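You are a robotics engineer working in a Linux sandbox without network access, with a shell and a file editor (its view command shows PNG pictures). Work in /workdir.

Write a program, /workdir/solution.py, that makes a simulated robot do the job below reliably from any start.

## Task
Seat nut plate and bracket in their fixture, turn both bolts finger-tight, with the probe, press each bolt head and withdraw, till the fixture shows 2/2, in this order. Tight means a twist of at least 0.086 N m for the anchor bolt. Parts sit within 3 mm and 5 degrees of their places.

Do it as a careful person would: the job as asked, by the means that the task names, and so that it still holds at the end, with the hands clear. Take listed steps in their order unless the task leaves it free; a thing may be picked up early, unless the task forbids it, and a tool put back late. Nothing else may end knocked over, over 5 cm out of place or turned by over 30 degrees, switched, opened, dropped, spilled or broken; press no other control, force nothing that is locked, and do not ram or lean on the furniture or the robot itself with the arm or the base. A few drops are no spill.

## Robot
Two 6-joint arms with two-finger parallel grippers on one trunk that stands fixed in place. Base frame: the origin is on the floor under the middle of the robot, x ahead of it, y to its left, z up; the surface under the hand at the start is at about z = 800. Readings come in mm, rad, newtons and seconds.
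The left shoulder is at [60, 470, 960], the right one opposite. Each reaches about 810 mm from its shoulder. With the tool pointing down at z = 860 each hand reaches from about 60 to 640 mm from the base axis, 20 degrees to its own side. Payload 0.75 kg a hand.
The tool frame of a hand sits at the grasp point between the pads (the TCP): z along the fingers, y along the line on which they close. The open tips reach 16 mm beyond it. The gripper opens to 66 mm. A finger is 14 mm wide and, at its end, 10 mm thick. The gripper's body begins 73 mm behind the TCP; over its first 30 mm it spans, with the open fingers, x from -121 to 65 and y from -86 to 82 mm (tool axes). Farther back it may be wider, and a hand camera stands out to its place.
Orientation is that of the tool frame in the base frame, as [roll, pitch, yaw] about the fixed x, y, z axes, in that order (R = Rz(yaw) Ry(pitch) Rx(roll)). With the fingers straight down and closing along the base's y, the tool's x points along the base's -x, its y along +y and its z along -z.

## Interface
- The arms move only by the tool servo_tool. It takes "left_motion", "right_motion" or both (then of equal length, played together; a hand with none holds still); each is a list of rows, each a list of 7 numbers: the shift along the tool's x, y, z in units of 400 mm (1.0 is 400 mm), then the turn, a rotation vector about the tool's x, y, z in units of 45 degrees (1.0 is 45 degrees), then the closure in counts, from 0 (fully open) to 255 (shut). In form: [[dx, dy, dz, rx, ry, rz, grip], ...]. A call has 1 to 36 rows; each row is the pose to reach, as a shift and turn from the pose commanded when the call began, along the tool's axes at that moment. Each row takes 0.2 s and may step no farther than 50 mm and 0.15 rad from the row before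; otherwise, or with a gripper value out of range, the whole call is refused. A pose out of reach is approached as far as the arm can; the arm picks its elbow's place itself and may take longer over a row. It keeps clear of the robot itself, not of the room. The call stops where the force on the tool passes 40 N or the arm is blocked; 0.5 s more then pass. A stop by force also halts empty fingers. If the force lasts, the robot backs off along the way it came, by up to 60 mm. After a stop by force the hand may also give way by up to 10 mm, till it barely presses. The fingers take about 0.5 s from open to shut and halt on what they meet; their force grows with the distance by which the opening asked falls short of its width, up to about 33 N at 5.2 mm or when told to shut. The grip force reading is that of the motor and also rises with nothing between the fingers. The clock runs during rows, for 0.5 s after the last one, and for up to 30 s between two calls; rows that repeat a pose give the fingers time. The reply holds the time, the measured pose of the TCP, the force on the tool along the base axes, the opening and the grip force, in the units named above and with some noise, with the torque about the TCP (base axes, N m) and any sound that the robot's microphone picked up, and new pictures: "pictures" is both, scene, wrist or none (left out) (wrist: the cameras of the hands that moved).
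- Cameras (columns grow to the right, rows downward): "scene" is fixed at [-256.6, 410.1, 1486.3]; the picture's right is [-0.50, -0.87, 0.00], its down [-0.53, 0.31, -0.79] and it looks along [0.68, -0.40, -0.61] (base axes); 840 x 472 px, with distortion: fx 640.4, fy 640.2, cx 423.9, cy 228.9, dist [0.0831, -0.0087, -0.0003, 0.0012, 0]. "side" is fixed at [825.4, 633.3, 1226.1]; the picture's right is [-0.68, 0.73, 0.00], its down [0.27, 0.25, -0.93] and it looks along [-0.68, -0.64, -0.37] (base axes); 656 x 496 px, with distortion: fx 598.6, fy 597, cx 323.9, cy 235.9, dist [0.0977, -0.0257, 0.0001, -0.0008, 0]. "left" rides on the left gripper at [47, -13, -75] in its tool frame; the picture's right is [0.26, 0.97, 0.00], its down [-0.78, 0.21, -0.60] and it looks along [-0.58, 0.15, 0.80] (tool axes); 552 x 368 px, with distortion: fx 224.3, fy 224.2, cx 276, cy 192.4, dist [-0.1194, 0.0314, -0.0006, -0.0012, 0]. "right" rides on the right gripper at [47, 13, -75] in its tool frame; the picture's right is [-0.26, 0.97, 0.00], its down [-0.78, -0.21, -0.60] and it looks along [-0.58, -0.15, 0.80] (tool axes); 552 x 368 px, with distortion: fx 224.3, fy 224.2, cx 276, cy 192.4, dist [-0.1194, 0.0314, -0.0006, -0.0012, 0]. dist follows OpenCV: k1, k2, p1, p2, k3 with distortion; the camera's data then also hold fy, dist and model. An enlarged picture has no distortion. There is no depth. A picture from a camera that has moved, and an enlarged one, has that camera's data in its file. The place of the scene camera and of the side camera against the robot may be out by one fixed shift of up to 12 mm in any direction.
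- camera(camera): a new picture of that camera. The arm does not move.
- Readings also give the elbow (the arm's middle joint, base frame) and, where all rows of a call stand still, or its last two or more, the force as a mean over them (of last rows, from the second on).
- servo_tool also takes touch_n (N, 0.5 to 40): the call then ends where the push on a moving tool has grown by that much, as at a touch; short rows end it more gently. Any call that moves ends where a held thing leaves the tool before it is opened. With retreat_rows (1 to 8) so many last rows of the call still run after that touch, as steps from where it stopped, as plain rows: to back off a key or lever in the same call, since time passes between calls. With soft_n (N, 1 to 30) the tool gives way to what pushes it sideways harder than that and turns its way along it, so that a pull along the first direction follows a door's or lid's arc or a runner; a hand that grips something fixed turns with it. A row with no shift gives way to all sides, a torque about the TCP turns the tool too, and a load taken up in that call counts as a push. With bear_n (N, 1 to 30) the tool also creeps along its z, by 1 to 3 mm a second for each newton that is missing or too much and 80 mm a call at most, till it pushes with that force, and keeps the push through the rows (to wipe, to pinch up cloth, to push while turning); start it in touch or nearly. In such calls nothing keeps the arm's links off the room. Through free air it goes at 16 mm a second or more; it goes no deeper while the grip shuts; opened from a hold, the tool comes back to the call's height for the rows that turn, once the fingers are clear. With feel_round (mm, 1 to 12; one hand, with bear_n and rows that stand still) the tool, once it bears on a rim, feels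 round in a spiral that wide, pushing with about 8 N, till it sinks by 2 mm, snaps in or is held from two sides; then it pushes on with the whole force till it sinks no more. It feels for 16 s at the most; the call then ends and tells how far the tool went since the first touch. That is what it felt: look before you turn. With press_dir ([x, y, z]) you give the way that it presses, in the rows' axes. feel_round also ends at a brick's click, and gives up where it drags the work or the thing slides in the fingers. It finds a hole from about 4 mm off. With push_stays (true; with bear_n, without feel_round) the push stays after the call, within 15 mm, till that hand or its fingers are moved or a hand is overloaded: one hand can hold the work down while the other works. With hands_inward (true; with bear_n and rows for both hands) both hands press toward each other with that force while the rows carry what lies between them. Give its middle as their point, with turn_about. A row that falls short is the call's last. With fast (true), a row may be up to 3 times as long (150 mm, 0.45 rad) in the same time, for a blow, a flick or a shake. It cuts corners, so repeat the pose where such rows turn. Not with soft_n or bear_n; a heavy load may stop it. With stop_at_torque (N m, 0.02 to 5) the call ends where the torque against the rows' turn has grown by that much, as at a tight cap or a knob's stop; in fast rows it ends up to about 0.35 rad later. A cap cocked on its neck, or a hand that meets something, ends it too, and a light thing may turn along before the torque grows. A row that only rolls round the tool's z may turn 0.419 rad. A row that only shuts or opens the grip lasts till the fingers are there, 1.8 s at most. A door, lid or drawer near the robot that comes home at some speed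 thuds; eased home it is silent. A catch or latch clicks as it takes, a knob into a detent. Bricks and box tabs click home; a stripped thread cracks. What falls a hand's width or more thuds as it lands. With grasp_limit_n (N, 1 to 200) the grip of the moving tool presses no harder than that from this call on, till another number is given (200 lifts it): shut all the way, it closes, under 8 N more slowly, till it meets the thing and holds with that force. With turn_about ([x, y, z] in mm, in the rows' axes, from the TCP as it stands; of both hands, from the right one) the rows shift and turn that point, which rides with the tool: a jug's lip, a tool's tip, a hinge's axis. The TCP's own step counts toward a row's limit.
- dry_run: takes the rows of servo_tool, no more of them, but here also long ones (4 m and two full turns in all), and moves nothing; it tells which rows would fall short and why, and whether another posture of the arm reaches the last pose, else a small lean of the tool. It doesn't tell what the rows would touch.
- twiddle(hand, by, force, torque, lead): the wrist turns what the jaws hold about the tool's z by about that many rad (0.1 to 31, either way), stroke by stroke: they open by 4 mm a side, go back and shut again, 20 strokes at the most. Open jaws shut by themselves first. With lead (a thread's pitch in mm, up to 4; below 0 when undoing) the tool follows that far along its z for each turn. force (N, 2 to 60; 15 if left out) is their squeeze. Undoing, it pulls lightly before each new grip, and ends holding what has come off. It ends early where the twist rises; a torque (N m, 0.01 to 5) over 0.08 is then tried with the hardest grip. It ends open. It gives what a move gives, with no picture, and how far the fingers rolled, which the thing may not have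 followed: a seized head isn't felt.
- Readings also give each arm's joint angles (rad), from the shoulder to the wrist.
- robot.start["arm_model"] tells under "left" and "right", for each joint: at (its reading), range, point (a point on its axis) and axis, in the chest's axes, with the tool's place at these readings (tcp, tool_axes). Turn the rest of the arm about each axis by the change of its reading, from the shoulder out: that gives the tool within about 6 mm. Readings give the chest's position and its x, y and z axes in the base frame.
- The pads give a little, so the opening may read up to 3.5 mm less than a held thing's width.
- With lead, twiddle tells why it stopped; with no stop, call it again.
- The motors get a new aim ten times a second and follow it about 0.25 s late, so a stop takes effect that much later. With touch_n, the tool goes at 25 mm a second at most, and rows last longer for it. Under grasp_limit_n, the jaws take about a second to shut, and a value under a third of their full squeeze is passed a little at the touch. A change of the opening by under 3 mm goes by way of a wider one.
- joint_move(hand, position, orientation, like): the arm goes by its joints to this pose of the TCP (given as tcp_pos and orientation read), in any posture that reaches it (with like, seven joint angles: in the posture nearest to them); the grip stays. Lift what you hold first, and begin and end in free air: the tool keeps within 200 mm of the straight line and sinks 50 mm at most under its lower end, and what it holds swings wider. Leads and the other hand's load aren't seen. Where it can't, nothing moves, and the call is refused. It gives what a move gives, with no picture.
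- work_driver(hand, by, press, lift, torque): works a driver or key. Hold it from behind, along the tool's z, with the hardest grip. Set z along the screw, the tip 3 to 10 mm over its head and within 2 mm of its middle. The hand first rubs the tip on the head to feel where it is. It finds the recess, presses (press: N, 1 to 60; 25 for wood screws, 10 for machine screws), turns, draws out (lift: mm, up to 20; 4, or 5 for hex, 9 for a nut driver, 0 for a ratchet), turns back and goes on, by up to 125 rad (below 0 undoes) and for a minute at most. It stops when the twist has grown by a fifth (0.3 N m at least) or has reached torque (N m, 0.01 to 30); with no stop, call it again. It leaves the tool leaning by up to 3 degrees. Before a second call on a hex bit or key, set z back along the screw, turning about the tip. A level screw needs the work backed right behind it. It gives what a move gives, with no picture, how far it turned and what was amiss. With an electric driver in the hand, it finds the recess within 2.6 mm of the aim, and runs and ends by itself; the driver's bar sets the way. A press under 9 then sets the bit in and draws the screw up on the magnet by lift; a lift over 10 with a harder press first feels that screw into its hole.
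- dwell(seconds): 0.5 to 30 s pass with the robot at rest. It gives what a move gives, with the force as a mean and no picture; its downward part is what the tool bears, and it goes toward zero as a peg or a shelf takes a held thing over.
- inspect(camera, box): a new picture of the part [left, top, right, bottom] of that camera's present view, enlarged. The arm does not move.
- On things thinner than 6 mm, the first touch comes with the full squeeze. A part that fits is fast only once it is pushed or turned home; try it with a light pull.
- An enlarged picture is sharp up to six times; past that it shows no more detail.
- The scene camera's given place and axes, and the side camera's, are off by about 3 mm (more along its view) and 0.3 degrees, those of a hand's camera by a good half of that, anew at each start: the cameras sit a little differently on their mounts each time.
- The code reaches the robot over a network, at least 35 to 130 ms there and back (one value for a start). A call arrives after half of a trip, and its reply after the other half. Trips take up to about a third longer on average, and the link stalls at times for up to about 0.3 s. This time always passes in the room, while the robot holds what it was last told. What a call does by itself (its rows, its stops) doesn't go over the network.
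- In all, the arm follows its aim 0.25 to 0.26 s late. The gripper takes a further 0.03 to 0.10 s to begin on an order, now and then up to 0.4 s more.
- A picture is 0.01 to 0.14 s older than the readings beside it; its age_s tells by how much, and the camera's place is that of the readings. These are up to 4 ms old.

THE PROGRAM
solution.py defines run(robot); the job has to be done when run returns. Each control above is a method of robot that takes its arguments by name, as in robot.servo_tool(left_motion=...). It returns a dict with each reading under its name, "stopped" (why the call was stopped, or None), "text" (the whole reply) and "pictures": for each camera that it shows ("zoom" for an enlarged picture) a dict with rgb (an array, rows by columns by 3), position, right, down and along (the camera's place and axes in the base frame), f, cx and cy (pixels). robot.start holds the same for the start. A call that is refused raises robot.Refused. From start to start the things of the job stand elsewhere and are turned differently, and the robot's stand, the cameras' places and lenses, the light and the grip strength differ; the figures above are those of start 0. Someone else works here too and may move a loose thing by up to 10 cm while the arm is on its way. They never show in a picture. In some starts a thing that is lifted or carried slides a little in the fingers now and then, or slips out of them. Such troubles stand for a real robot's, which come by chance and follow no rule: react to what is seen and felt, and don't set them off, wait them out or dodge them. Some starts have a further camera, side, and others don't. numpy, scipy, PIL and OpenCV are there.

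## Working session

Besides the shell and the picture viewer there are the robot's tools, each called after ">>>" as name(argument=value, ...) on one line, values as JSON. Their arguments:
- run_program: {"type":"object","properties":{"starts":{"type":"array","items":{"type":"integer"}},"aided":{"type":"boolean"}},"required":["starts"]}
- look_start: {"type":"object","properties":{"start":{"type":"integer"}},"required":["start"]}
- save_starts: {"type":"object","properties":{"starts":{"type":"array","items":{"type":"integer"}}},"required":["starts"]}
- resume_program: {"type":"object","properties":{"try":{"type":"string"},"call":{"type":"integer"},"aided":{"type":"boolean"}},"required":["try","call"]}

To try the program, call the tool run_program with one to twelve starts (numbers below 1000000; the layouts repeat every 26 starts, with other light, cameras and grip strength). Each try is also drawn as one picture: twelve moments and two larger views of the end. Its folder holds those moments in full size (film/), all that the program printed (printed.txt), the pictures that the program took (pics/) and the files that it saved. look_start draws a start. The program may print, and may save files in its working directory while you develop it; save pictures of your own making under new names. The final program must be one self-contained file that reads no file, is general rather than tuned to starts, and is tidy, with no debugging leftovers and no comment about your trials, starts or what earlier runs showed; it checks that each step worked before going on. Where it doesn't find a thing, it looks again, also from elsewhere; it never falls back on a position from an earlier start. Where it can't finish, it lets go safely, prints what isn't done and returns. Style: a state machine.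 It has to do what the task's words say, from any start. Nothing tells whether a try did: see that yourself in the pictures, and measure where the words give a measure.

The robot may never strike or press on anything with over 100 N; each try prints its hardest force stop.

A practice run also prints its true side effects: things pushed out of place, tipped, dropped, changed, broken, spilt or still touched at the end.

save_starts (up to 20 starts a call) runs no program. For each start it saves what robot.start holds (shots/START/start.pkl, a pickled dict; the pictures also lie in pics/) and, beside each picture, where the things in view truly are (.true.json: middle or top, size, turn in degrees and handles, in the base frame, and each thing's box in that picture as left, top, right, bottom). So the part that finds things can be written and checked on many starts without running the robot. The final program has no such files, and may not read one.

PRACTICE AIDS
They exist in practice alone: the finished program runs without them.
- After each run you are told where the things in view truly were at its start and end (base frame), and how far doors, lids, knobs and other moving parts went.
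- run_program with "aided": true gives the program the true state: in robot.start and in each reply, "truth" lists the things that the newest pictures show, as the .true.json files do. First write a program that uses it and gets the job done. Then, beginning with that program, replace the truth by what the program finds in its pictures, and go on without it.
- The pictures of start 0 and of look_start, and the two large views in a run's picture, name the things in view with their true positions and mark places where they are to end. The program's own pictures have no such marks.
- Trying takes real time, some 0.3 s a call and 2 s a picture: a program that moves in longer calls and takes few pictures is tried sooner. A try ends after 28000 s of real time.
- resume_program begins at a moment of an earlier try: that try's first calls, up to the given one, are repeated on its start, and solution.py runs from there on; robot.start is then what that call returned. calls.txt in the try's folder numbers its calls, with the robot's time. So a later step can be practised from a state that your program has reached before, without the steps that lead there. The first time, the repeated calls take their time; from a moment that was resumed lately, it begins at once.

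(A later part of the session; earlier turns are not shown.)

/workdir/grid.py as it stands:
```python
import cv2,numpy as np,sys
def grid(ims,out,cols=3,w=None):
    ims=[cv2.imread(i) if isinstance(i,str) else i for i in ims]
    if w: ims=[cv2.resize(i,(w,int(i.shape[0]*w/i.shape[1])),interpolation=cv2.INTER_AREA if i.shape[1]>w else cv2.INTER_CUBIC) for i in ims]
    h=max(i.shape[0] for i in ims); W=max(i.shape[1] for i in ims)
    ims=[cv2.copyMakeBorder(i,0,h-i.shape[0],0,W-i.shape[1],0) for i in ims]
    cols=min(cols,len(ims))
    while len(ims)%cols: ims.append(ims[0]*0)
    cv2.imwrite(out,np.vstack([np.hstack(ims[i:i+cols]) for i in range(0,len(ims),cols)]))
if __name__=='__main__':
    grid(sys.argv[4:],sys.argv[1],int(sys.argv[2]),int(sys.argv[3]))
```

```bash
cd /workdir; n=$(grep -n "STATE press_heads" runs/043_start129/log.txt | head -1 | cut -d: -f1); tail -n +$n runs/043_start129/log.txt | cut -c1-210 | head -190
```

```text
STATE press_heads 457 55 min
LEG probe left cost 0.1  w 34 at [  0.   0. 150.] lean 0/0 0.9s
    458 gap asked 50.0 got 50.0
    460 fit probe sup 0.69 seen 1.00 [-0.56 -0.35  1.02  0.01 -0.31 -0.5 ] sd [2.81 2.7  1.25 0.36 0.37 2.83]
    462 fit probe sup 0.70 seen 1.00 [-0.39 -0.28  0.23 -0.03 -0.07  0.62] sd [0.71 0.42 1.03 0.26 0.27 2.62]
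    464 settle 2 [ 0.4  -0.52 -5.07  0.24 -0.38  0.12] -> [ 0.65  0.78  1.35  0.46 -0.04  0.02] z 969.1 F [-13.1  -1.9  -1.7]
    469 settle 4 [ 0.38  0.84 -0.14  0.17 -0.12  0.1 ] -> [-0.03  0.75  0.77  0.18 -0.18  0.07] z 949.7 F [-12.5  -2.6  -2.3]
    470 fit probe sup 0.71 seen 1.00 [ 0.16  0.    0.28 -0.03 -0.08  1.61] sd [0.64 0.4  0.86 0.24 0.26 2.52]
    476 settle 6 [-0.39  0.71  0.94  0.16 -0.2   0.1 ] -> [ 0.26  0.01 -0.46 -0.03 -0.51 -0.16] z 951.0 F [-14.1  -2.3  -3. ]
    477 gap asked 0.0 got 33.2 200
    479 fit probe sup 0.40 seen 0.94 [-1.83  0.83 -2.2   0.67 -2.06  0.35] sd [1. 1. 1. 1. 1. 1.]
   SWING probe 0.40 -> 0.46 x1.72 [-5.13  0.46 -5.25  0.29  0.11  0.71]
    479 fit probe sup 0.42 seen 0.97 [-5.74  0.13  0.03  0.06  0.51 -0.31] sd [1.95 0.86 2.05 3.17 5.   3.17]
    480 fit probe sup 0.45 seen 0.94 [-1.83  1.13 -2.29  0.78 -2.07  0.4 ] sd [1. 1. 1. 1. 1. 1.]
   SWING probe 0.45 -> 0.47 x1.14 [-5.04  0.22 -4.11  0.53 -0.33  0.7 ]
    480 fit probe sup 0.53 seen 0.95 [-4.46  0.78 -7.57  0.68 -0.46  0.86] sd [2.29 0.89 2.37 3.33 5.83 3.32]
   ENDFOR probe [-18.  31.  35.] hold [ -4.3  -3.8 157.6] tilt 1.0
    481 TRUTHNEW probe [374.0, 269.0, 941.0] -135.0 0
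    482 TRUTHNEW probe [343.0, 168.0, 939.0] -147.0 0
    483 fit fixL sup 0.87 seen 0.55 [-0.28  0.14 -1.78 -0.2   0.17  0.01] sd [1.6  1.64 1.41 0.3  0.3  0.31]
    483 fit bracket sup 0.78 seen 0.50 [ 0.17 -0.44 -0.66 -0.07  0.   -0.19] sd [0.42 0.44 1.39 0.22 0.24 0.26]
    484 fit probe sup 0.38 seen 0.94 [-0.62  0.22 -1.61  0.1   0.05 -0.03] sd [1. 1. 1. 1. 1. 1.]
   SWING probe 0.38 -> 0.38 x0.98 [ 1.94 -0.97 -1.59 -0.54 -0.85 -1.36]
    484 fit probe sup 0.40 seen 0.95 [-0.43  0.08 -2.66 -0.15  0.15  0.16] sd [0.93 0.94 1.55 2.3  2.21 3.21]
    485 fit probe sup 0.43 seen 0.94 [-0.46  0.29 -1.62  0.12 -0.01 -0.01] sd [1. 1. 1. 1. 1. 1.]
   SWING probe 0.43 -> 0.43 x1.08 [-0.31  0.1  -3.22 -0.19  0.26  0.37]
    485 fit probe sup 0.43 seen 0.94 [-0.1   0.27 -3.73  0.04  0.06  1.52] sd [1.25 1.29 1.96 3.23 3.12 3.36]
SETBACK the probe does not show between the fingers
STATE press_heads 485 56 min
    486 gap asked 0.0 got 33.1
    487 TRUTHNEW probe [342.0, 168.0, 957.0] -147.0 0
    489 gap asked 27.9 got 27.8
   ENDFOR probe [-29. 380.   0.] hold [ -4.3  -3.8 157.6] tilt 1.0
    490 TRUTHNEW probe [326.0, 479.0, 907.0] -106.0 2
    491 TRUTHNEW probe [324.0, 521.0, 893.0] -101.0 2
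SETBACK the left hand rests on something
STATE press_heads 494 56 min
    495 gap asked 0.0 got 33.1
    496 TRUTHNEW probe [318.0, 522.0, 901.0] -100.0 2
    498 gap asked 31.8 got 31.6
   ENDFOR probe [-29. 380.   0.] hold [ -4.3  -3.8 157.6] tilt 0.4
    499 TRUTHNEW probe [316.0, 519.0, 892.0] -101.0 4
SETBACK the left hand rests on something
STATE press_heads 502 57 min
    503 gap asked 0.0 got 33.2
    506 gap asked 35.6 got 36.0
   ENDFOR probe [-29. 380.   0.] hold [ -4.3  -3.8 157.6] tilt 0.1
    507 TRUTHNEW probe [312.0, 519.0, 898.0] -100.0 9
SETBACK the left hand rests on something
STATE press_heads 511 57 min
    512 gap asked 0.0 got 32.9
    515 gap asked 40.0 got 39.9
   ENDFOR probe [-29. 380.   0.] hold [ -4.3  -3.8 157.6] tilt 0.7
    517 TRUTHNEW probe [308.0, 519.0, 890.0] -99.0 15
SETBACK the left hand rests on something
STATE press_heads 521 57 min
    522 gap asked 0.0 got 33.3
    523 TRUTHNEW probe [301.0, 521.0, 902.0] -99.0 16
    525 gap asked 43.9 got 44.0
   ENDFOR probe [-29. 380.   0.] hold [ -4.3  -3.8 157.6] tilt 0.8
    537 settle 9 [-1.11  0.61 -2.66  0.01  0.16  0.07] -> [-4.14  0.07 -1.48  0.27  0.99 -0.01] z 962.1 F [15.8  0.1 34. ]
    539 TRUTHNEW probe [361.0, 528.0, 818.0] -84.0 91
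    539 gap asked 43.4 got 43.4
    543 EXAM probe 1 here [0.18, 0.18, 0.15, 0.15] both -0.21 
    545 EXAM probe 2 here [0.22, 0.21, 0.21, 0.21] both 0.13 [334.6 526.7 888.9] tilt 7.4
   SCAN probe [([370, 525, 818], 0.74, 0.91), ([482, 536, 880], 0.31, 0.24), ([462, 543, 898], 0.18, 0.27)]
    553 EXAM probe 1 here [0.78, 0.78, 0.78, 0.78] both -0.21 
    555 EXAM probe 2 here [0.66, 0.66, 0.65, 0.65] both 0.69 [370.5 524.9 816.4] tilt 92.3
    555 fit probe sup 0.63 seen 0.99 [ 0.23 -1.74  0.3   0.56  1.31  0.53] sd [3.8  3.13 2.   2.05 2.06 2.03]
LOCATED probe [370.8 525.2 815.4] tilt 89.7 TRUE ([361.0, 528.0, 817.0], -84.0, 90) 14 calls 64s
LEG probe left cost 10.3  w 34 at [-10.  -1. 143.] lean 16/74 38.8s
    556 gap asked 50.0 got 50.5
    558 fit probe sup 0.75 seen 0.59 [ 0.32  0.68  1.81  1.94  1.44 -0.17] sd [2.27 2.35 1.59 1.94 0.63 2.04]
    560 fit probe sup 0.74 seen 0.56 [ 0.14 -0.25  1.75  1.22  0.58 -0.06] sd [0.52 0.39 1.07 1.84 0.45 0.31]
    563 settle 3 [-4.88 -1.53 -7.35  0.13  0.79 -0.07] -> [ 0.7  -0.71  1.84  0.29 -0.55 -0.06] z 839.5 F [0.1 0.9 3.8]
    565 settle 1 [-0.61 -0.24 -1.79  0.   -0.01 -0.23] -> [ 0.08 -0.13 -0.1   0.08 -0.17 -0.08] z 822.4 F [3.4 0.9 6.1]
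    566 fit probe sup 0.71 seen 0.56 [ 0.27 -0.35  1.3  -1.33 -0.01  0.  ] sd [0.46 0.34 0.83 1.78 0.38 0.26]
    566 settle 0 [-0.49 -0.39  0.76  0.08  0.02 -0.1 ] -> [-0.49 -0.39  0.76  0.08  0.02 -0.1 ] z 821.3 F [3.4 0.9 6.1]
    567 gap asked 0.0 got 33.2 200
    568 servo_tool TEXT ['stopped in row 6 (left hand): the held thing left the tool; the commanded pose is now the measured one']
SETBACK the left arm stopped in row 6 (left hand): the held thing left the tool; the commanded pose is now the measured one
STATE press_heads 568 61 min
    569 gap asked 0.0 got 0.0
    574 gap asked 48.0 got 48.2
    576 EXAM probe 1 here [0.78, 0.77, 0.77, 0.77] both -0.21 
    578 EXAM probe 2 here [0.66, 0.65, 0.65, 0.65] both 0.68 [372.6 527.  813. ] tilt 91.9
    578 fit probe sup 0.63 seen 0.98 [-0.7   0.83  1.13  0.09 -0.51 -0.07] sd [2.69 2.47 1.99 0.75 0.77 0.76]
LOCATED probe [372.2 527.1 814. ] tilt 91.5 TRUE ([360.0, 529.0, 817.0], -85.0, 90) 4 calls 29s
LEG probe left cost 12.0  w 34 at [-10.   0. 143.] lean 16/75 0.4s
    579 gap asked 50.0 got 49.9
    581 fit probe sup 0.76 seen 0.58 [-1.17 -1.93 -1.8  -0.47  0.25  0.46] sd [2.22 2.3  1.47 0.72 0.47 2.03]
    583 fit probe sup 0.75 seen 0.56 [-0.1  -0.24  0.51  0.04  0.04  0.04] sd [0.55 0.4  1.03 0.7  0.38 0.31]
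    585 settle 2 [-3.73  0.49 -6.26  0.16 -0.09 -0.08] -> [ 0.76 -0.42  1.73 -0.22 -0.51 -0.02] z 839.0 F [3.4 0.9 5.9]
    586 settle 0 [ 0.37  0.71  0.21  0.02 -0.34  0.06] -> [ 0.37  0.71  0.21  0.02 -0.34  0.06] z 821.4 F [4.  0.7 5.5]
    587 fit probe sup 0.71 seen 0.56 [ 0.16 -0.32  0.92  0.22 -0.18 -0.03] sd [0.45 0.35 0.82 0.7  0.33 0.26]
    590 settle 3 [-0.11  0.19  1.08  0.05 -0.33  0.06] -> [ 0.1   0.09  0.23  0.33 -0.43 -0.17] z 821.7 F [-14.3  -2.5   0.7]
    591 gap asked 0.0 got 32.9 200
    592 TRUTHNEW probe [360.0, 529.0, 832.0] -84.0 90
    593 fit probe sup 0.71 seen 0.56 [-0.62 -0.92  0.11  0.18 -0.17  0.45] sd [1. 1. 1. 1. 1. 1.]
   SWING probe 0.71 -> 0.71 x1.00 [-0.63 -0.87  0.02  0.59 -0.17  0.41]
    593 fit probe sup 0.71 seen 0.56 [-0.63 -0.93  0.08  0.99 -0.11  0.42] sd [1.93 0.91 1.99 3.19 4.99 3.17]
   ENDFOR probe [-18.  31.  35.] hold [ -9.1  -0.1 143.3] tilt 91.8
    594 TRUTHNEW probe [344.0, 438.0, 936.0] -131.0 83
    595 TRUTHNEW probe [345.0, 318.0, 939.0] 146.0 46
    596 TRUTHNEW probe [337.0, 171.0, 955.0] 108.0 3
    598 fit probe sup 0.71 seen 0.48 [-2.79 -1.24 -3.56 -0.36  0.9   0.09] sd [1. 1. 1. 1. 1. 1.]
   SWING probe 0.71 -> 0.73 x1.06 [-4.75 -2.92 -3.58 -1.08  1.76 -0.01]
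    598 fit probe sup 0.73 seen 0.49 [-3.73 -2.08 -3.57 -0.72  1.31  0.4 ] sd [1.29 0.85 1.23 1.72 2.7  2.93]
    600 fit probe sup 0.74 seen 0.48 [-0.78 -0.56 -0.19 -0.14  0.16  0.01] sd [1. 1. 1. 1. 1. 1.]
   SWING probe 0.74 -> 0.74 x1.01 [-0.97 -0.64 -0.19 -0.17  0.25 -0.05]
    600 fit probe sup 0.74 seen 0.48 [-0.97 -0.67 -0.19 -0.19  0.25  0.09] sd [1.27 0.81 1.24 1.72 2.7  2.94]
    601 TRUTHNEW probe [338.0, 173.0, 935.0] 108.0 2
    606 settle 5 [ 1.05 -1.17 -0.13 -0.1  -0.19  0.06] -> [ 0.52 -0.2   2.12  0.09 -0.01  0.1 ] z 988.0 F [-0.9  1.5  0.3]
   PECK [0 0] [-0.18 -0.89  4.27 -0.34 -0.07  0.39] ([338.0, 171.0, 930.0], 108.0, 2)
    610 fit fixL sup 0.00 seen 0.00 [0. 0. 0. 0. 0. 0.] sd [1.96 2.31 1.88 0.53 0.41 0.41]
    610 fit bracket sup 0.00 seen 0.00 [0. 0. 0. 0. 0. 0.] sd [1.84 2.14 1.89 0.54 0.42 0.41]
    611 fit probe sup 0.74 seen 0.49 [-0.2  -0.16 -0.07 -0.03  0.03 -0.01] sd [1. 1. 1. 1. 1. 1.]
   SWING probe 0.74 -> 0.73 x1.00 [-0.12 -0.13 -0.08 -0.02  0.   -0.13]
    611 fit probe sup 0.74 seen 0.49 [-0.25 -0.18 -0.07 -0.03  0.05 -0.1 ] sd [1.27 0.8  1.24 1.71 2.7  2.95]
    614 TRUTHNEW probe [340.0, 172.0, 928.0] 108.0 1
    616 fit fixL sup 0.00 seen 0.00 [0. 0. 0. 0. 0. 0.] sd [1.94 2.24 1.87 0.53 0.42 0.41]
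    616 fit bracket sup 0.00 seen 0.00 [0. 0. 0. 0. 0. 0.] sd [1.82 2.07 1.88 0.54 0.42 0.41]
    617 fit probe sup 0.73 seen 0.49 [ 0.49  0.16  0.    0.07 -0.19  0.01] sd [1. 1. 1. 1. 1. 1.]
   SWING probe 0.73 -> 0.73 x1.00 [ 0.64  0.29  0.01  0.12 -0.25  0.  ]
    617 fit probe sup 0.73 seen 0.49 [ 0.66  0.35 -0.    0.15 -0.26  0.05] sd [1.26 0.8  1.24 1.72 2.7  2.96]
PRESS [ 1.3   0.08 -3.13 -0.05 -0.46  0.65] ([339.0, 172.0, 923.0], 108.0, 1) ([340.0, 170.0, 827.0], 29.0, 0)
   ENDFOR probe [-18. -30.  35.] hold [ -9.5  -0.  147.2] tilt 0.3
    620 TRUTHNEW probe [345.0, 182.0, 963.0] 134.0 52
    621 TRUTHNEW probe [352.0, 142.0, 969.0] -156.0 85
    622 TRUTHNEW probe [340.0, 132.0, 967.0] -125.0 80
    623 TRUTHNEW probe [308.0, 135.0, 972.0] -69.0 39
    624 TRUTHNEW probe [341.0, 115.0, 955.0] -59.0 4
    625 fit fixL sup 0.00 seen 0.00 [0. 0. 0. 0. 0. 0.] sd [3.1  2.87 2.44 0.55 0.62 0.5 ]
    625 fit bracket sup 0.00 seen 0.00 [0. 0. 0. 0. 0. 0.] sd [2.86 2.65 2.39 0.55 0.63 0.5 ]
    626 fit probe sup 0.63 seen 0.49 [ 3.42  1.22 -0.01  0.26 -1.27  0.05] sd [1. 1. 1. 1. 1. 1.]
   SWING probe 0.63 -> 0.66 x1.11 [ 4.12  2.29 -0.05  0.75 -1.59  0.15]
    626 fit probe sup 0.65 seen 0.49 [ 4.08  2.89 -0.05  1.04 -1.57  0.05] sd [1.1  1.02 1.24 2.12 2.4  2.97]
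    627 TRUTHNEW probe [340.0, 113.0, 939.0] -59.0 3
    628 fit fixL sup 0.00 seen 0.00 [0. 0. 0. 0. 0. 0.] sd [3.   2.81 2.43 0.55 0.62 0.5 ]
    628 fit bracket sup 0.00 seen 0.00 [0. 0. 0. 0. 0. 0.] sd [2.77 2.59 2.37 0.55 0.63 0.5 ]
    629 fit probe sup 0.65 seen 0.49 [ 0.72  0.12 -0.13 -0.02 -0.2   0.06] sd [1. 1. 1. 1. 1. 1.]
   SWING probe 0.65 -> 0.66 x1.03 [-0.11 -0.85 -0.1  -0.45  0.17  0.29]
    629 fit probe sup 0.66 seen 0.50 [ 0.83  0.47 -0.14  0.15 -0.25  0.58] sd [1.09 1.02 1.24 2.12 2.4  2.97]
    634 settle 4 [ 0.5   2.84 -1.02  0.26 -0.2   0.27] -> [ 0.25 -0.2   0.01  0.32  0.07  0.09] z 990.6 F [  5.6 -22.8  -6.1]
    635 TRUTHNEW probe [340.0, 113.0, 930.0] -59.0 2
   PECK [0 0] [ 0.49 -0.11  4.53 -0.04 -0.23  0.57] ([340.0, 113.0, 930.0], -59.0, 2)
    638 fit fixL sup 0.00 seen 0.00 [0. 0. 0. 0. 0. 0.] sd [2.98 2.82 2.43 0.55 0.62 0.5 ]
    638 fit bracket sup 0.00 seen 0.00 [0. 0. 0. 0. 0. 0.] sd [2.75 2.6  2.38 0.55 0.63 0.5 ]
    639 fit probe sup 0.65 seen 0.50 [ 0.28 -0.07 -0.03 -0.09 -0.07  0.03] sd [1. 1. 1. 1. 1. 1.]
   SWING probe 0.65 -> 0.65 x1.01 [-0.66 -1.09  0.   -0.52  0.34  0.28]
    639 fit probe sup 0.65 seen 0.50 [ 0.33  0.15 -0.03  0.02 -0.09  0.07] sd [1.1  1.01 1.24 2.11 2.4  2.97]
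   PECK [1.8 0. ] [ 0.8   2.12  4.52  0.84 -0.15  0.41] ([340.0, 113.0, 930.0], -60.0, 2)
   PECK [-1.5  1.1] [ 1.24 -1.4   4.43 -0.12 -0.21  0.47] ([340.0, 111.0, 930.0], -60.0, 1)
   PECK [ 0.6 -1.7] [-0.74  0.97  4.32 -0.03 -0.51  0.64] ([337.0, 113.0, 930.0], -60.0, 1)
    655 fit fixL sup 0.00 seen 0.00 [0. 0. 0. 0. 0. 0.] sd [3.   2.85 2.46 0.56 0.62 0.5 ]
    655 fit bracket sup 0.00 seen 0.00 [0. 0. 0. 0. 0. 0.] sd [2.76 2.63 2.4  0.56 0.63 0.51]
    656 fit probe sup 0.66 seen 0.50 [-1.3  -0.54 -0.01 -0.14  0.46  0.05] sd [1. 1. 1. 1. 1. 1.]
   SWING probe 0.66 -> 0.66 x1.01 [-1.59 -0.94 -0.   -0.31  0.59  0.2 ]
    656 fit probe sup 0.67 seen 0.49 [-1.5  -1.11 -0.01 -0.38  0.55  0.72] sd [1.1  1.01 1.24 2.11 2.4  2.98]
    660 TRUTHNEW probe [339.0, 109.0, 925.0] -60.0 1
    662 fit fixL sup 0.99 seen 0.02 [ 1.35 -0.3   1.3  -0.03 -0.28 -0.05] sd [2.91 2.79 2.45 0.56 0.62 0.51]
    662 fit bracket sup 0.00 seen 0.00 [0. 0. 0. 0. 0. 0.] sd [2.68 2.57 2.39 0.56 0.63 0.51]
    663 fit probe sup 0.63 seen 0.49 [-0.64 -0.29  0.17 -0.13  0.26  0.01] sd [1. 1. 1. 1. 1. 1.]
   SWING probe 0.63 -> 0.64 x1.02 [-0.92 -0.62  0.12 -0.24  0.35  0.17]
    663 fit probe sup 0.64 seen 0.49 [-0.42 -0.13  0.29 -0.14  0.24 -0.51] sd [1.1  1.01 1.24 2.11 2.41 2.95]
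PRESS [ 0.54 -2.35 -2.35 -0.03  0.01  0.57] ([340.0, 109.0, 923.0], -60.0, 1) ([340.0, 110.0, 827.0], 162.0, 0)
STATE stow_probe 665 66 min
   ENDFOR probe [  57. -192.   60.] hold [ -9.9  -0.  147.3] tilt 0.2
    666 TRUTHNEW probe [312.0, 94.0, 971.0] -90.0 51
    667 TRUTHNEW probe [306.0, 107.0, 991.0] -131.0 80
    668 TRUTHNEW probe [351.0, 50.0, 969.0] 179.0 53
    669 TRUTHNEW probe [378.0, 9.0, 967.0] 161.0 34
    669 servo_tool TEXT ['stopped in row 11 (left hand): the force on the tool passed its limit at 40 N (the readings are from after the stop); the commanded pose is now the measured one']
SETBACK the left arm stopped in row 11 (left hand): the force on the tool passed its limit at 40 N (the readings are from after the stop); the commanded pose is now the measured one
```

```bash
cd /workdir; ls runs/043_start129 | grep -E "f4(7|8)"; python grid.py v/a.png 2 700 runs/043_start129/f470_probe.jpg runs/043_start129/f479_probe.jpg runs/043_start129/f480_probe.jpg runs/043_start129/f485_probe.jpg; n=$(grep -n "STATE start_bolt" runs/043_start128/log.txt | sed -n 3p | cut -d: -f1); tail -n +$n runs/043_start128/log.txt | grep -E "^(STATE|SETBACK|LEG|LOCATED)|TRUTHNEW|stopped|ENDFOR|gap asked" | cut -c1-200 | head -100
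```

```text
f470_probe.jpg
f479_probe.jpg
f480_probe.jpg
f483_bracket.jpg
f483_fixL.jpg
f484_probe.jpg
f485_probe.jpg
STATE start_bolt 351 49 min
LEG second bolt right cost 2.1  w 16 at [ 1.  1. 36.] lean 10/15 2.4s
    352 gap asked 32.0 got 32.5
    372 TRUTHNEW anchor bolt [396.0, -260.0, 811.0] 164.0 112
    372 gap asked 0.0 got 0.2 5
    373 gap asked 32.0 got 32.1
SETBACK the fingers missed the second bolt
STATE start_bolt 373 49 min
    374 gap asked 26.8 got 27.1
    375 gap asked 36.1 got 36.2
LOCATED second bolt [ 392.5 -262.6  812.6] tilt 111.0 TRUE ([396.0, -260.0, 811.0], 164.0, 112) 12 calls 122s
LEG second bolt right cost 12.4 interim w 16 at [-6. 10. 26.] lean 16/29 13.5s
    390 gap asked 32.0 got 32.1
    411 gap asked 0.0 got 16.1 5
    412 gap asked 0.0 got 16.3 15
    413 gap asked 0.0 got 15.5 200
    414 TRUTHNEW anchor bolt [393.0, -260.0, 828.0] 163.0 112
   ENDFOR second bolt [   3. -310.    4.] hold [-4.6  9.5 25.4] tilt 109.4
    416 TRUTHNEW anchor bolt [429.0, -260.0, 835.0] 109.0 99
    417 TRUTHNEW anchor bolt [453.0, -263.0, 826.0] 51.0 75
    418 TRUTHNEW anchor bolt [460.0, -261.0, 827.0] 31.0 69
    420 TRUTHNEW anchor bolt [461.0, -261.0, 817.0] 31.0 69
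    422 TRUTHNEW anchor bolt [460.0, -262.0, 809.0] 31.0 69
    425 gap asked 25.5 got 25.5
LOCATED second bolt [ 457.1 -265.9  809.7] tilt 64.6 TRUE ([461.0, -262.0, 809.0], 31.0, 64) 4 calls 31s
LEG second bolt right cost 4.8  w 16 at [-2.  4. 37.] lean 32/33 0.5s
    431 gap asked 32.0 got 31.4
    447 TRUTHNEW anchor bolt [468.0, -267.0, 809.0] 1.0 66
    447 gap asked 0.0 got 0.2 5
    448 gap asked 32.0 got 31.9
SETBACK the fingers missed the second bolt
STATE start_bolt 448 55 min
    449 gap asked 31.1 got 31.0
    450 gap asked 35.9 got 36.0
LOCATED second bolt [ 462.  -271.4  809.7] tilt 64.6 TRUE ([468.0, -267.0, 809.0], 1.0, 66) 4 calls 35s
LEG second bolt right cost 5.9  w 16 at [-2.  8. 36.] lean 16/48 0.3s
    458 gap asked 32.0 got 32.3
    475 gap asked 0.0 got 11.8 5
    476 gap asked 32.0 got 31.8
SETBACK the fingers missed the second bolt
STATE start_bolt 476 56 min
    477 gap asked 35.0 got 34.9
    478 gap asked 35.8 got 35.8
LOCATED second bolt [ 463.1 -271.2  809.8] tilt 64.3 TRUE ([468.0, -268.0, 809.0], 0.0, 66) 6 calls 48s
LEG second bolt right cost 5.9  w 16 at [-2.  8. 36.] lean 16/48 0.3s
    488 gap asked 32.0 got 31.8
    501 gap asked 0.0 got 11.5 5
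    502 gap asked 32.0 got 32.6
SETBACK the fingers missed the second bolt
STATE start_bolt 502 57 min
    503 gap asked 38.9 got 38.8
    504 gap asked 36.6 got 36.3
LOCATED second bolt [ 463.  -272.6  809.7] tilt 64.3 TRUE ([469.0, -268.0, 809.0], -1.0, 66) 6 calls 45s
LEG second bolt right cost 5.9  w 16 at [-2.  8. 36.] lean 16/48 0.3s
    514 gap asked 32.0 got 32.5
    525 gap asked 0.0 got 14.7 5
    526 gap asked 0.0 got 14.3 15
    527 gap asked 0.0 got 13.7 200
    528 TRUTHNEW anchor bolt [469.0, -269.0, 831.0] -2.0 83
   ENDFOR second bolt [-18. -30.  24.] hold [-1.  10.9 34. ] tilt 75.1
    530 TRUTHNEW anchor bolt [452.0, -143.0, 847.0] -38.0 66
    531 TRUTHNEW anchor bolt [444.0, -5.0, 873.0] -63.0 12
    532 TRUTHNEW anchor bolt [445.0, 9.0, 870.0] -62.0 8
    535 TRUTHNEW anchor bolt [441.0, 9.0, 854.0] -63.0 9
    538 TRUTHNEW anchor bolt [442.0, 10.0, 847.0] -63.0 8
    541 TRUTHNEW anchor bolt [448.0, 10.0, 845.0] -62.0 8
    552 TRUTHNEW anchor bolt [449.0, 10.0, 855.0] -60.0 8
    602 TRUTHNEW anchor bolt [442.0, 9.0, 841.0] -58.0 1
    607 gap asked 23.7 got 23.8
STATE start_bolt 609 63 min
STATE tighten_bolt 619 64 min
    620 gap asked 23.0 got 22.8
    631 gap asked 0.0 got 15.6
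    632 TRUTHNEW anchor bolt [440.0, 10.0, 835.0] -18.0 0
    633 gap asked 23.0 got 22.6
    638 gap asked 0.0 got 13.7
    640 gap asked 23.0 got 22.5
    642 gap asked 0.0 got 14.0
    644 gap asked 23.0 got 22.8
    650 gap asked 0.0 got 13.8
    652 gap asked 23.0 got 22.7
    660 gap asked 0.0 got 13.8
    662 gap asked 23.0 got 22.8
    668 gap asked 0.0 got 14.0
    670 TRUTHNEW anchor bolt [440.0, 10.0, 829.0] -77.0 0
    670 gap asked 23.0 got 22.4
    678 gap asked 0.0 got 13.6
    680 gap asked 23.0 got 22.8
    684 gap asked 0.0 got 13.8
    685 servo_tool TEXT ['stopped in row 7 (left hand): the torque grew by the amount asked; the commanded pose is now the measured one']
STOP the left arm stopped in row 7 (left hand): the torque grew by the amount asked; the commanded pose is now the measured one
    686 gap asked 23.0 got 22.8
    693 gap asked 0.0 got 13.7
    694 servo_tool TEXT ['stopped in row 2 (left hand): the torque grew by the amount asked; the commanded pose is now the measured one']
STOP the left arm stopped in row 2 (left hand): the torque grew by the amount asked; the commanded pose is now the measured one
    695 gap asked 23.0 got 22.7
STATE press_heads 707 67 min
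LEG probe left cost 1.9  w 34 at [ -4.  -0. 149.] lean 24/24 0.6s
    708 gap asked 50.0 got 50.2
    723 gap asked 0.0 got 33.2 200
```

View /workdir/v/a.png

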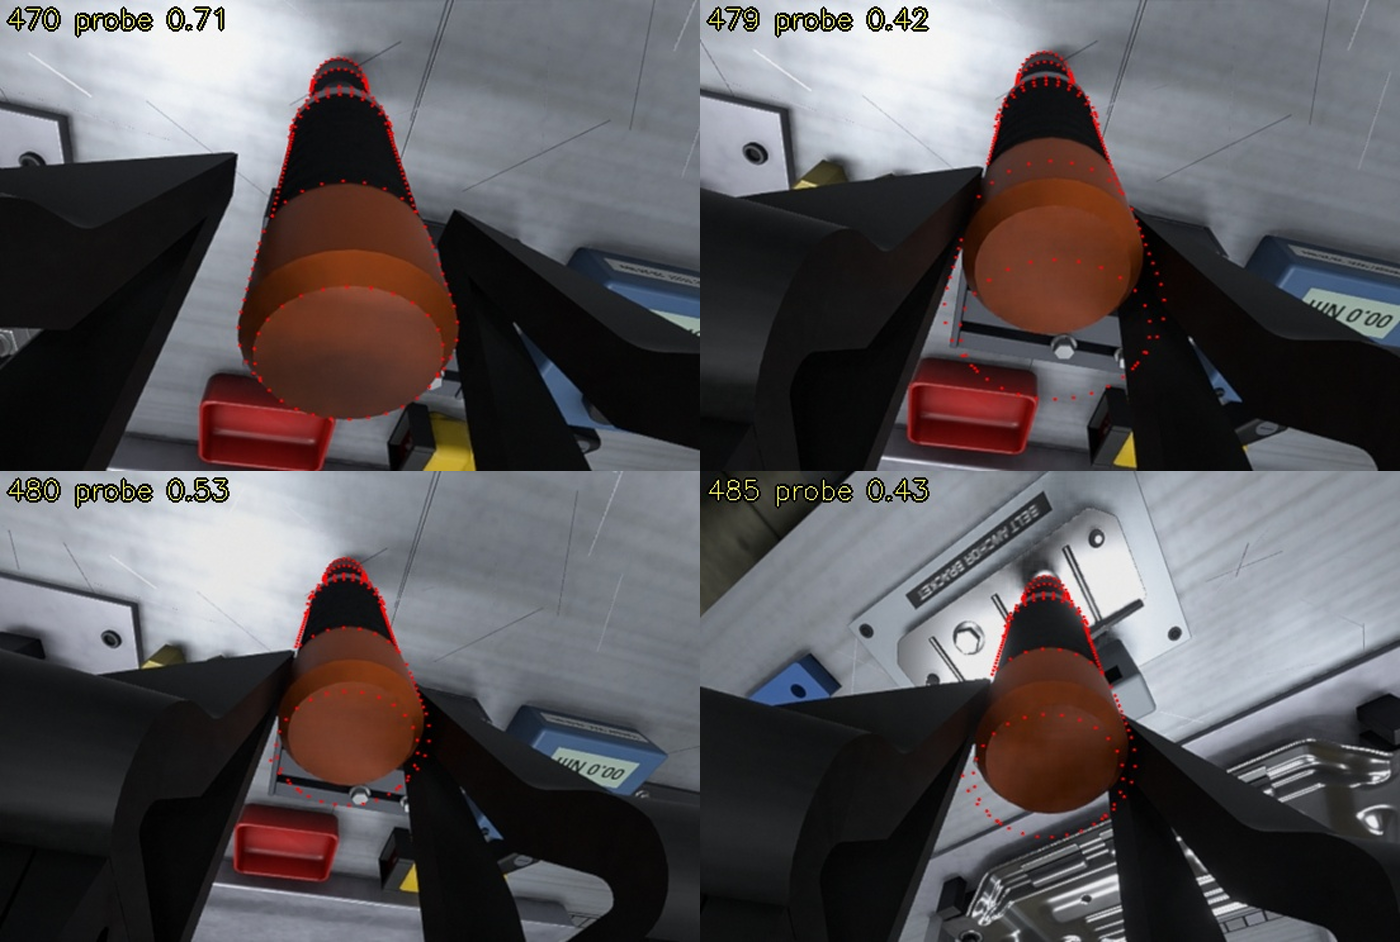

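```bash
cd /workdir; grep -B32 -A22 "SETBACK" runs/043_start121/log.txt | cut -c1-190; echo ------; grep -B14 -A12 "SETBACK" runs/043_start104/log.txt | cut -c1-190
```

```text
LEG nut plate left cost 9.2  w 23.8 at [ 0. 19. 21.] lean 32/32 29.6s
    71 gap asked 39.8 got 40.2
    74 fit plate sup 0.84 seen 1.00 [-0.64 -1.11 -1.25 -0.42 -0.77 -0.23] sd [3.01 3.07 1.79 0.53 0.55 2.08]
    76 fit plate sup 0.77 seen 1.00 [ 0.03 -0.43 -0.45 -0.3  -0.37 -0.11] sd [0.72 1.01 0.81 0.33 0.33 0.3 ]
    77 settle 1 [ 3.55  5.34 -6.78 -0.09 -0.1   0.29] -> [ 0.09  0.57  0.21 -0.49 -0.4  -0.07] z 837.1 F [-2.9  0.9  4.3]
    80 settle 2 [-0.54  1.26 -0.68 -0.06  0.17  0.1 ] -> [-0.42  0.28  0.29  0.05 -0.35 -0.24] z 820.1 F [-9.6 10.7  2.1]
    81 fit plate sup 0.79 seen 1.00 [ 0.18  0.23  0.42 -0.   -0.1  -0.06] sd [0.58 0.82 0.59 0.29 0.29 0.26]
    81 settle 0 [-0.13  0.27  0.75  0.11 -0.41 -0.23] -> [-0.13  0.27  0.75  0.11 -0.41 -0.23] z 819.7 F [-9.6 10.7  2.1]
    82 gap asked 0.0 got 23.2 200
    83 TRUTHNEW nut plate [412.0, 238.0, 821.0] 52.0 0
    84 fit plate sup 0.79 seen 0.70 [ 0.23  0.26 -0.07  0.02 -0.1   0.03] sd [1. 1. 1. 1. 1. 1.]
   SWING nut plate 0.79 -> 0.80 x1.00 [ 0.22  0.25 -0.06  0.04 -0.07  0.03]
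    84 fit plate sup 0.80 seen 0.70 [ 0.23  0.26 -0.07  0.04 -0.08  0.03] sd [1.43 1.71 1.98 4.39 3.98 3.17]
   ENDFOR nut plate [-18.   0.  12.] hold [-0.3 19.4 20. ] tilt 0.4
    85 TRUTHNEW nut plate [427.0, 129.0, 836.0] 5.0 24
    86 TRUTHNEW nut plate [435.0, 14.0, 871.0] -56.0 19
    87 TRUTHNEW nut plate [441.0, -60.0, 845.0] -89.0 1
    88 fit fix sup 0.71 seen 0.32 [-0.96  2.79  1.3  -0.08 -0.78 -1.08] sd [2.24 1.73 1.82 0.41 0.53 0.5 ]
    89 fit plate sup 0.75 seen 0.76 [-0.06 -0.02 -0.1  -0.    0.21 -0.06] sd [1. 1. 1. 1. 1. 1.]
   SWING nut plate 0.75 -> 0.75 x1.00 [-0.07 -0.03 -0.09 -0.02  0.24 -0.06]
    89 fit plate sup 0.75 seen 0.76 [-0.06 -0.02 -0.1  -0.01  0.2  -0.05] sd [0.31 1.49 1.3  3.01 1.08 1.05]
    90 TRUTHNEW nut plate [440.0, -58.0, 835.0] -90.0 2
    91 fit fix sup 0.68 seen 0.31 [-0.16  0.39  0.48 -0.08 -0.09 -0.17] sd [0.34 0.65 0.42 0.26 0.28 0.28]
    92 fit plate sup 0.77 seen 0.76 [-0.02 -0.    0.03 -0.03 -0.02 -0.02] sd [1. 1. 1. 1. 1. 1.]
   SWING nut plate 0.77 -> 0.77 x1.01 [-0.01  0.01 -0.    0.01 -0.03 -0.01]
    92 fit plate sup 0.77 seen 0.76 [-0.02 -0.    0.03 -0.03 -0.02 -0.02] sd [0.29 1.47 1.29 3.01 1.07 1.04]
    93 TRUTHNEW nut plate [439.0, -57.0, 827.0] -90.0 2
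    96 settle 3 [ 0.96 -1.46  3.05 -0.14 -0.03 -0.07] -> [ 0.3  -0.31  1.27 -0.12  0.03  0.16] z 840.4 F [-17.1  18.1  -1.4]
    107 fit fix sup 0.64 seen 0.33 [ 0.15  0.09  0.19 -0.37 -0.04 -0.17] sd [0.39 0.61 0.42 0.25 0.26 0.25]
    108 fit plate sup 0.82 seen 0.65 [-0.02 -0.54 -0.12 -0.76  0.01 -0.16] sd [1. 1. 1. 1. 1. 1.]
   SWING nut plate 0.82 -> 0.82 x1.00 [-0.02 -0.56 -0.13 -0.77 -0.03 -0.17]
    108 fit plate sup 0.83 seen 0.64 [-0.01 -0.64 -0.17 -0.8  -0.   -0.17] sd [0.3  1.47 1.29 3.01 1.07 1.04]
SETBACK the nut plate does not go down
STATE seat_plate 108 29 min
    109 gap asked 0.0 got 23.2
    113 gap asked 66.0 got 65.6
   ENDFOR nut plate [-18.   0.  12.] hold [-0.6 19.8 20.4] tilt 1.4
    115 fit fix sup 0.68 seen 0.32 [-0.23  0.48  0.17 -0.07 -0.02 -0.05] sd [0.4  0.61 0.44 0.24 0.25 0.24]
    116 fit plate sup 0.79 seen 0.75 [-0.   -0.3  -0.17  0.01  0.18 -0.04] sd [1. 1. 1. 1. 1. 1.]
   SWING nut plate 0.79 -> 0.79 x1.00 [-0.01 -0.31 -0.17  0.01  0.2  -0.04]
    116 fit plate sup 0.79 seen 0.76 [ 0.   -0.32 -0.18  0.01  0.18 -0.04] sd [0.29 1.47 1.3  3.01 1.08 1.04]
    118 fit fix sup 0.66 seen 0.33 [ 0.04  0.26  0.16 -0.05 -0.02 -0.05] sd [0.32 0.57 0.34 0.23 0.24 0.23]
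    119 fit plate sup 0.79 seen 0.73 [ 0.03 -0.07 -0.03 -0.06 -0.25 -0.01] sd [1. 1. 1. 1. 1. 1.]
   SWING nut plate 0.79 -> 0.79 x1.00 [ 0.02 -0.07 -0.02 -0.06 -0.26 -0.02]
    119 fit plate sup 0.79 seen 0.74 [ 0.02 -0.07 -0.02 -0.06 -0.26 -0.02] sd [0.29 1.47 1.3  3.01 1.08 1.04]
    125 settle 5 [ 1.92  0.09  3.64 -0.36 -0.36 -0.01] -> [-0.04 -0.49  1.9  -0.81 -0.51  0.24] z 840.6 F [-1.1 -0.4  0.2]
    136 fit fix sup 0.62 seen 0.35 [-0.28 -0.07 -0.08 -0.3  -0.07 -0.19] sd [0.46 0.6  0.48 0.24 0.25 0.24]
    137 fit plate sup 0.82 seen 0.62 [ 0.01 -0.89 -0.01 -0.52 -0.22 -0.13] sd [1. 1. 1. 1. 1. 1.]
   SWING nut plate 0.82 -> 0.83 x1.04 [ 0.   -0.93 -0.02 -0.55 -0.3  -0.18]
    137 fit plate sup 0.82 seen 0.61 [ 0.03 -0.94 -0.04 -0.54 -0.25 -0.13] sd [0.3  1.47 1.3  3.01 1.08 1.04]
    138 TRUTHNEW nut plate [441.0, -59.0, 819.0] -90.0 0
    138 gap asked 33.2 got 33.4
STATE seat_plate 139 31 min
    142 fit fix sup 0.76 seen 0.80 [-1.17 -1.07 -0.72  0.01  0.14  0.38] sd [2.42 2.24 2.04 0.43 0.47 0.46]
    143 EXAM nut plate 1 here [0.86, 0.86, 0.85, 0.85] both -0.21 
------
    376 fit fixL sup 0.76 seen 0.36 [-0.51  0.05 -0.99  0.1   0.31  0.27] sd [1.02 0.98 0.92 0.28 0.3  0.28]
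    376 fit bracket sup 0.68 seen 0.77 [ 0.18 -0.2   0.24  0.19 -0.13 -0.17] sd [0.48 0.34 0.71 0.23 0.25 0.25]
    377 fit bolt sup 0.65 seen 0.88 [-3.3  -3.19  2.52 -4.38  4.56 -0.24] sd [2.5  2.51 2.56 5.09 5.09 0.98]
    379 fit fixL sup 0.74 seen 0.52 [ 0.8  -0.3   0.39 -0.24 -0.12  0.17] sd [1.44 1.05 1.14 0.27 0.32 0.31]
    379 fit bracket sup 0.69 seen 0.87 [ 0.13  0.39  0.03 -0.37 -0.26 -0.21] sd [0.33 0.65 0.73 0.23 0.25 0.26]
    380 fit bolt sup 0.67 seen 0.90 [-1.31  3.37  1.26  5.58  2.24 -0.27] sd [2.35 2.58 2.03 5.09 5.09 0.71]
HOLE second bolt [ 0.82  0.74 13.9 ] 0.506537857480122 ([340.0, 170.0, 827.0], 78.0, 0)
STATE start_bolt 380 56 min
HOLE first bolt [  -9.39 -231.96   -0.53] 0.10959245596207969 ([328.0, -121.0, 813.0], -2.0, 0)
LEG first bolt left cost 4.0  w 16 at [ 0.  3. 38.] lean 24/24 1.1s
    381 gap asked 32.0 got 32.0
    382 TRUTHNEW anchor bolt [262.0, -120.0, 809.0] -67.0 64
    383 fit bolt sup 0.00 seen 0.00 [0. 0. 0. 0. 0. 0.] sd [3.38 3.46 2.1  5.02 5.02 2.21]
    384 fit bolt sup 0.01 seen 1.00 [-2.44  2.7   0.13  0.44 -0.5  -0.59] sd [6.04 6.08 2.16 5.12 5.12 6.39]
SETBACK the first bolt is not where it was
STATE start_bolt 384 56 min
    385 gap asked 36.0 got 36.0
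    388 gap asked 66.0 got 66.1
    391 EXAM first bolt 1 here [0.16, np.float64(0.15), 0.14, 0.14] both -0.21 
    393 EXAM first bolt 2 here [np.float64(0.14), np.float64(0.14), 0.06, 0.05] both -0.21 
   SCAN first bolt [([256, -117, 814], 0.65, 1.0), ([256, -117, 814], 0.65, 1.0), ([261, -113, 815], 0.49, 1.0), ([260, -115, 812], 0.47, 1.0), ([392, -179, 812], 0.3, 1.0)]
    397 EXAM first bolt 1 here [0.68, 0.67, 0.66, 0.49] both -0.21 
    399 EXAM first bolt 2 here [0.48, 0.48, 0.47, 0.33] both 0.50 [ 255.9 -116.4  809.5] tilt 62.4
    401 EXAM first bolt 3 here [0.56, 0.56, 0.53, 0.52] both 0.60 [ 255.1 -116.5  811.8] tilt 61.5
    401 fit bolt sup 0.58 seen 1.00 [-1.   -0.2   3.56  2.31 -4.97  0.07] sd [2.92 3.76 3.48 3.67 4.91 5.01]
LOCATED first bolt [ 254.3 -117.1  809.9] tilt 64.2 TRUE ([261.0, -118.0, 809.0], -67.0, 66) 13 calls 93s
HOLE first bolt [ -66.91 -223.35  -11.26] 64.15583230352446 ([261.0, -118.0, 809.0], -67.0, 66)
```

```bash
cd /workdir; grep -B16 -A12 "SETBACK the fingers" runs/043_start112/log.txt | cut -c1-190; echo; grep -c STOOD runs/043_start*/log.txt; grep -h STOOD runs/043_start*/log.txt | cut -c1-150; ls runs/043_start129/pics | sed -n 1,4p;  ls runs/043_start129/pics | grep -E "^47[0-9]|^48[0-5]"
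```

```text
    335 fit bracket sup 0.71 seen 0.87 [ 0.18  0.36  0.24 -0.   -0.18  0.06] sd [0.33 0.66 0.74 0.23 0.26 0.26]
    336 fit bolt sup 0.59 seen 0.90 [-0.94  2.8   0.81  5.88  1.19  0.19] sd [2.35 2.59 2.02 5.09 5.09 0.7 ]
HOLE first bolt [ 0.48  0.96 13.06] 0.4292143734441968 ([340.0, 170.0, 827.0], 161.0, 0)
STATE start_bolt 336 53 min
HOLE second bolt [ -26.9  -283.95   -1.73] 0.04168252842266739 ([311.0, -172.0, 813.0], 66.0, 0)
LEG second bolt right cost 5.0  w 16 at [-2.  3. 38.] lean 24/24 1.8s
    337 gap asked 32.0 got 32.4
    340 fit bolt sup 0.64 seen 1.00 [-0.75 -1.23  0.84 -1.27 -0.87 -1.32] sd [3.6  3.65 2.21 5.02 5.02 2.22]
    342 fit bolt sup 0.69 seen 1.00 [-0.52 -0.2   1.97 -1.15 -1.47 -0.27] sd [2.6  2.43 1.68 5.02 5.02 0.87]
    343 settle 1 [ 3.34 -1.78 -8.63 -0.03  0.19 -0.24] -> [ 0.34 -0.55 -0.91  0.21 -0.05 -0.3 ] z 856.9 F [-0.1  2.4  6.9]
    345 settle 1 [-0.2   0.28 -1.2   0.26  0.06 -0.21] -> [-0.18  0.39 -0.23  0.24  0.04 -0.2 ] z 837.9 F [-0.9  1.   5.7]
    346 fit bolt sup 0.67 seen 1.00 [-0.54  0.09  1.8  -1.38 -1.82 -0.1 ] sd [2.52 2.39 1.29 5.02 5.02 0.62]
    352 settle 6 [-0.2   1.26  0.35  0.32 -0.03 -0.15] -> [ 0.63 -0.18  0.08  0.8   1.5   0.36] z 837.6 F [-4.1 -9.2  1.5]
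    353 TRUTHNEW anchor bolt [353.0, -183.0, 813.0] 77.0 180
    353 gap asked 0.0 got 0.0 5
    354 gap asked 32.0 got 31.8
SETBACK the fingers missed the second bolt
STATE start_bolt 354 54 min
    355 gap asked 26.9 got 27.0
    356 gap asked 35.8 got 35.9
    361 EXAM second bolt 1 here [0.21, 0.2, 0.16, 0.16] both -0.21 
    363 EXAM second bolt 2 here [0.21, 0.2, 0.2, 0.2] both 0.22 [ 330.5 -187.4  809.5] tilt 76.3
   SCAN second bolt [([349, -181, 813], 0.77, 1.0), ([349, -181, 813], 0.77, 1.0), ([349, -181, 813], 0.77, 1.0), ([349, -181, 813], 0.77, 1.0), ([270, -204, 812], 0.29, 1.0)]
    367 EXAM second bolt 1 here [0.91, 0.91, 0.91, 0.62] both -0.21 
    369 EXAM second bolt 2 here [0.68, 0.66, 0.66, 0.66] both 0.74 [ 349.6 -182.4  814.6] tilt 178.8
    369 fit bolt sup 0.66 seen 1.00 [ 2.06 -1.38 -0.41 -0.94 -2.12 -0.67] sd [3.8  3.72 2.39 5.04 5.03 2.08]
LOCATED second bolt [ 350.8 -182.6  812.7] tilt 180.0 TRUE ([353.0, -183.0, 813.0], 77.0, 180) 10 calls 88s
HOLE second bolt [  15.48 -294.78  -28.15] 179.97300700379196 ([353.0, -183.0, 813.0], 77.0, 180)
LEG probe left cost 5.5 interim w 34 at [ -3.   5. 149.] lean 32/32 40.4s

runs/043_start104/log.txt:2
runs/043_start109/log.txt:2
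runs/043_start112/log.txt:1
runs/043_start117/log.txt:2
runs/043_start118/log.txt:2
runs/043_start119/log.txt:0
runs/043_start120/log.txt:2
runs/043_start121/log.txt:2
runs/043_start123/log.txt:2
runs/043_start127/log.txt:2
runs/043_start128/log.txt:5
runs/043_start129/log.txt:2
   STOOD [ 1.13  1.86 -0.68  1.15  0.11  4.09] -0.6831643289793874 1.1963991173927309 ([341.0, 169.0, 836.0], 97.0, 2)
   STOOD [-1.2  -0.34 -0.07  0.27  0.95 -0.09] -0.07685000004914855 1.3521828674898324 ([340.0, 110.0, 836.0], -87.0, 0)
   STOOD [ 1.67  1.74  3.23  1.39 -0.89 -0.01] 3.2281691347319565 1.7451133991686303 ([342.0, 71.0, 839.0], -32.0, 2)
   STOOD [-0.92 -0.53  0.7   0.21 -0.36  2.47] 0.6958440223829712 0.452401651869124 ([340.0, 10.0, 836.0], -121.0, 0)
   STOOD [ 0.07 -0.21 -0.8  -0.98 -0.47 -2.51] -0.8023334769037547 0.9410051400834044 ([339.0, 169.0, 836.0], -165.0, 0)
   STOOD [-1.31 -1.09 -0.46  0.61 -0.73 -4.67] -0.45672203476476625 0.7062106667425432 ([441.0, 19.0, 836.0], -124.0, 1)
   STOOD [-1.4  -0.07  1.01 -0.23 -0.68  0.07] 1.012216128331488 0.4831628804966685 ([440.0, -40.0, 836.0], -74.0, 0)
   STOOD [ 0.61 -0.28  1.16 -1.18 -0.33 -0.61] 1.1526497271556764 1.3847704086842436 ([341.0, 170.0, 836.0], 44.0, 1)
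   STOOD [ 0.79  0.09 -1.54  0.13 -0.79 11.6 ] -1.53984417343338 0.5775007574118064 ([340.0, 110.0, 836.0], -154.0, 1)
   STOOD [-0.4   0.43  0.56  1.13 -1.54  0.51] 0.5582548159322869 1.6223705084281959 ([390.0, -180.0, 836.0], -105.0, 0)
   STOOD [-1.18  0.01  0.36  0.92 -0.5   0.36] 0.3619064079598502 0.6284507286590968 ([390.0, -241.0, 836.0], -59.0, 0)
   STOOD [-0.49  0.33  0.87 -1.12 -0.51 -0.97] 0.8688568259631211 1.3049995645662 ([441.0, -31.0, 836.0], 62.0, 0)
   STOOD [-1.08  0.8   0.44  0.37  0.21 -0.17] 0.44250821113087113 0.7061290442788192 ([440.0, -90.0, 836.0], 29.0, 0)
   STOOD [ 0.52  0.47  0.3   0.75 -1.15  0.46] 0.2948136073943033 1.1835060137483235 ([340.0, -130.0, 836.0], 1.0, 0)
   STOOD [-0.06  0.5   0.22  0.67 -0.93  1.31] 0.21746152134323893 1.1165485649163722 ([339.0, -190.0, 836.0], -15.0, 0)
   STOOD [-0.58 -0.18  0.12 -0.85 -1.15 -0.13] 0.11459362401410544 1.6101890459807964 ([339.0, 120.0, 836.0], -105.0, 0)
   STOOD [0.27 1.47 3.06 0.53 0.14 1.96] 3.055066848094043 0.3279582216069282 ([341.0, 62.0, 839.0], 0.0, 2)
   STOOD [ 1.61  2.02  1.09  0.73 -0.48 -1.37] 1.088339190306101 1.1716419752978138 ([442.0, 72.0, 836.0], -152.0, 10)
   STOOD [ 0.41  1.42  4.79 -1.55  7.62  0.56] 4.6661782916014545 8.058159733425981 ([449.0, 12.0, 842.0], -60.0, 8)
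   STOOD [ 2.15  1.49  4.15 -0.9   2.26 -0.03] 4.14061426104081 2.660662533445863 ([447.0, 11.0, 842.0], -60.0, 2)
   STOOD [1.12 3.06 5.1  0.46 1.99 4.02] 5.094844518020409 2.2975341121329715 ([445.0, 13.0, 842.0], -56.0, 1)
   STOOD [-1.78 -0.37 -1.8   0.39  2.8   4.14] -1.8141571821429352 3.0544253004319484 ([440.0, 10.0, 836.0], -56.0, 1)
   STOOD [ 0.22 -0.14  0.88 -0.37 -0.02  3.23] 0.8766294937088333 0.5812194985023327 ([340.0, 170.0, 836.0], 46.0, 1)
   STOOD [-0.93 -0.25  0.51  0.87 -0.16 -1.16] 0.5091698248883176 0.764660917441304 ([340.0, 110.0, 836.0], 180.0, 1)
000_left.json
000_left.png
000_right.json
000_right.png
479_zoom.json
479_zoom.png
480_zoom.json
480_zoom.png
485_zoom.json
485_zoom.png
```

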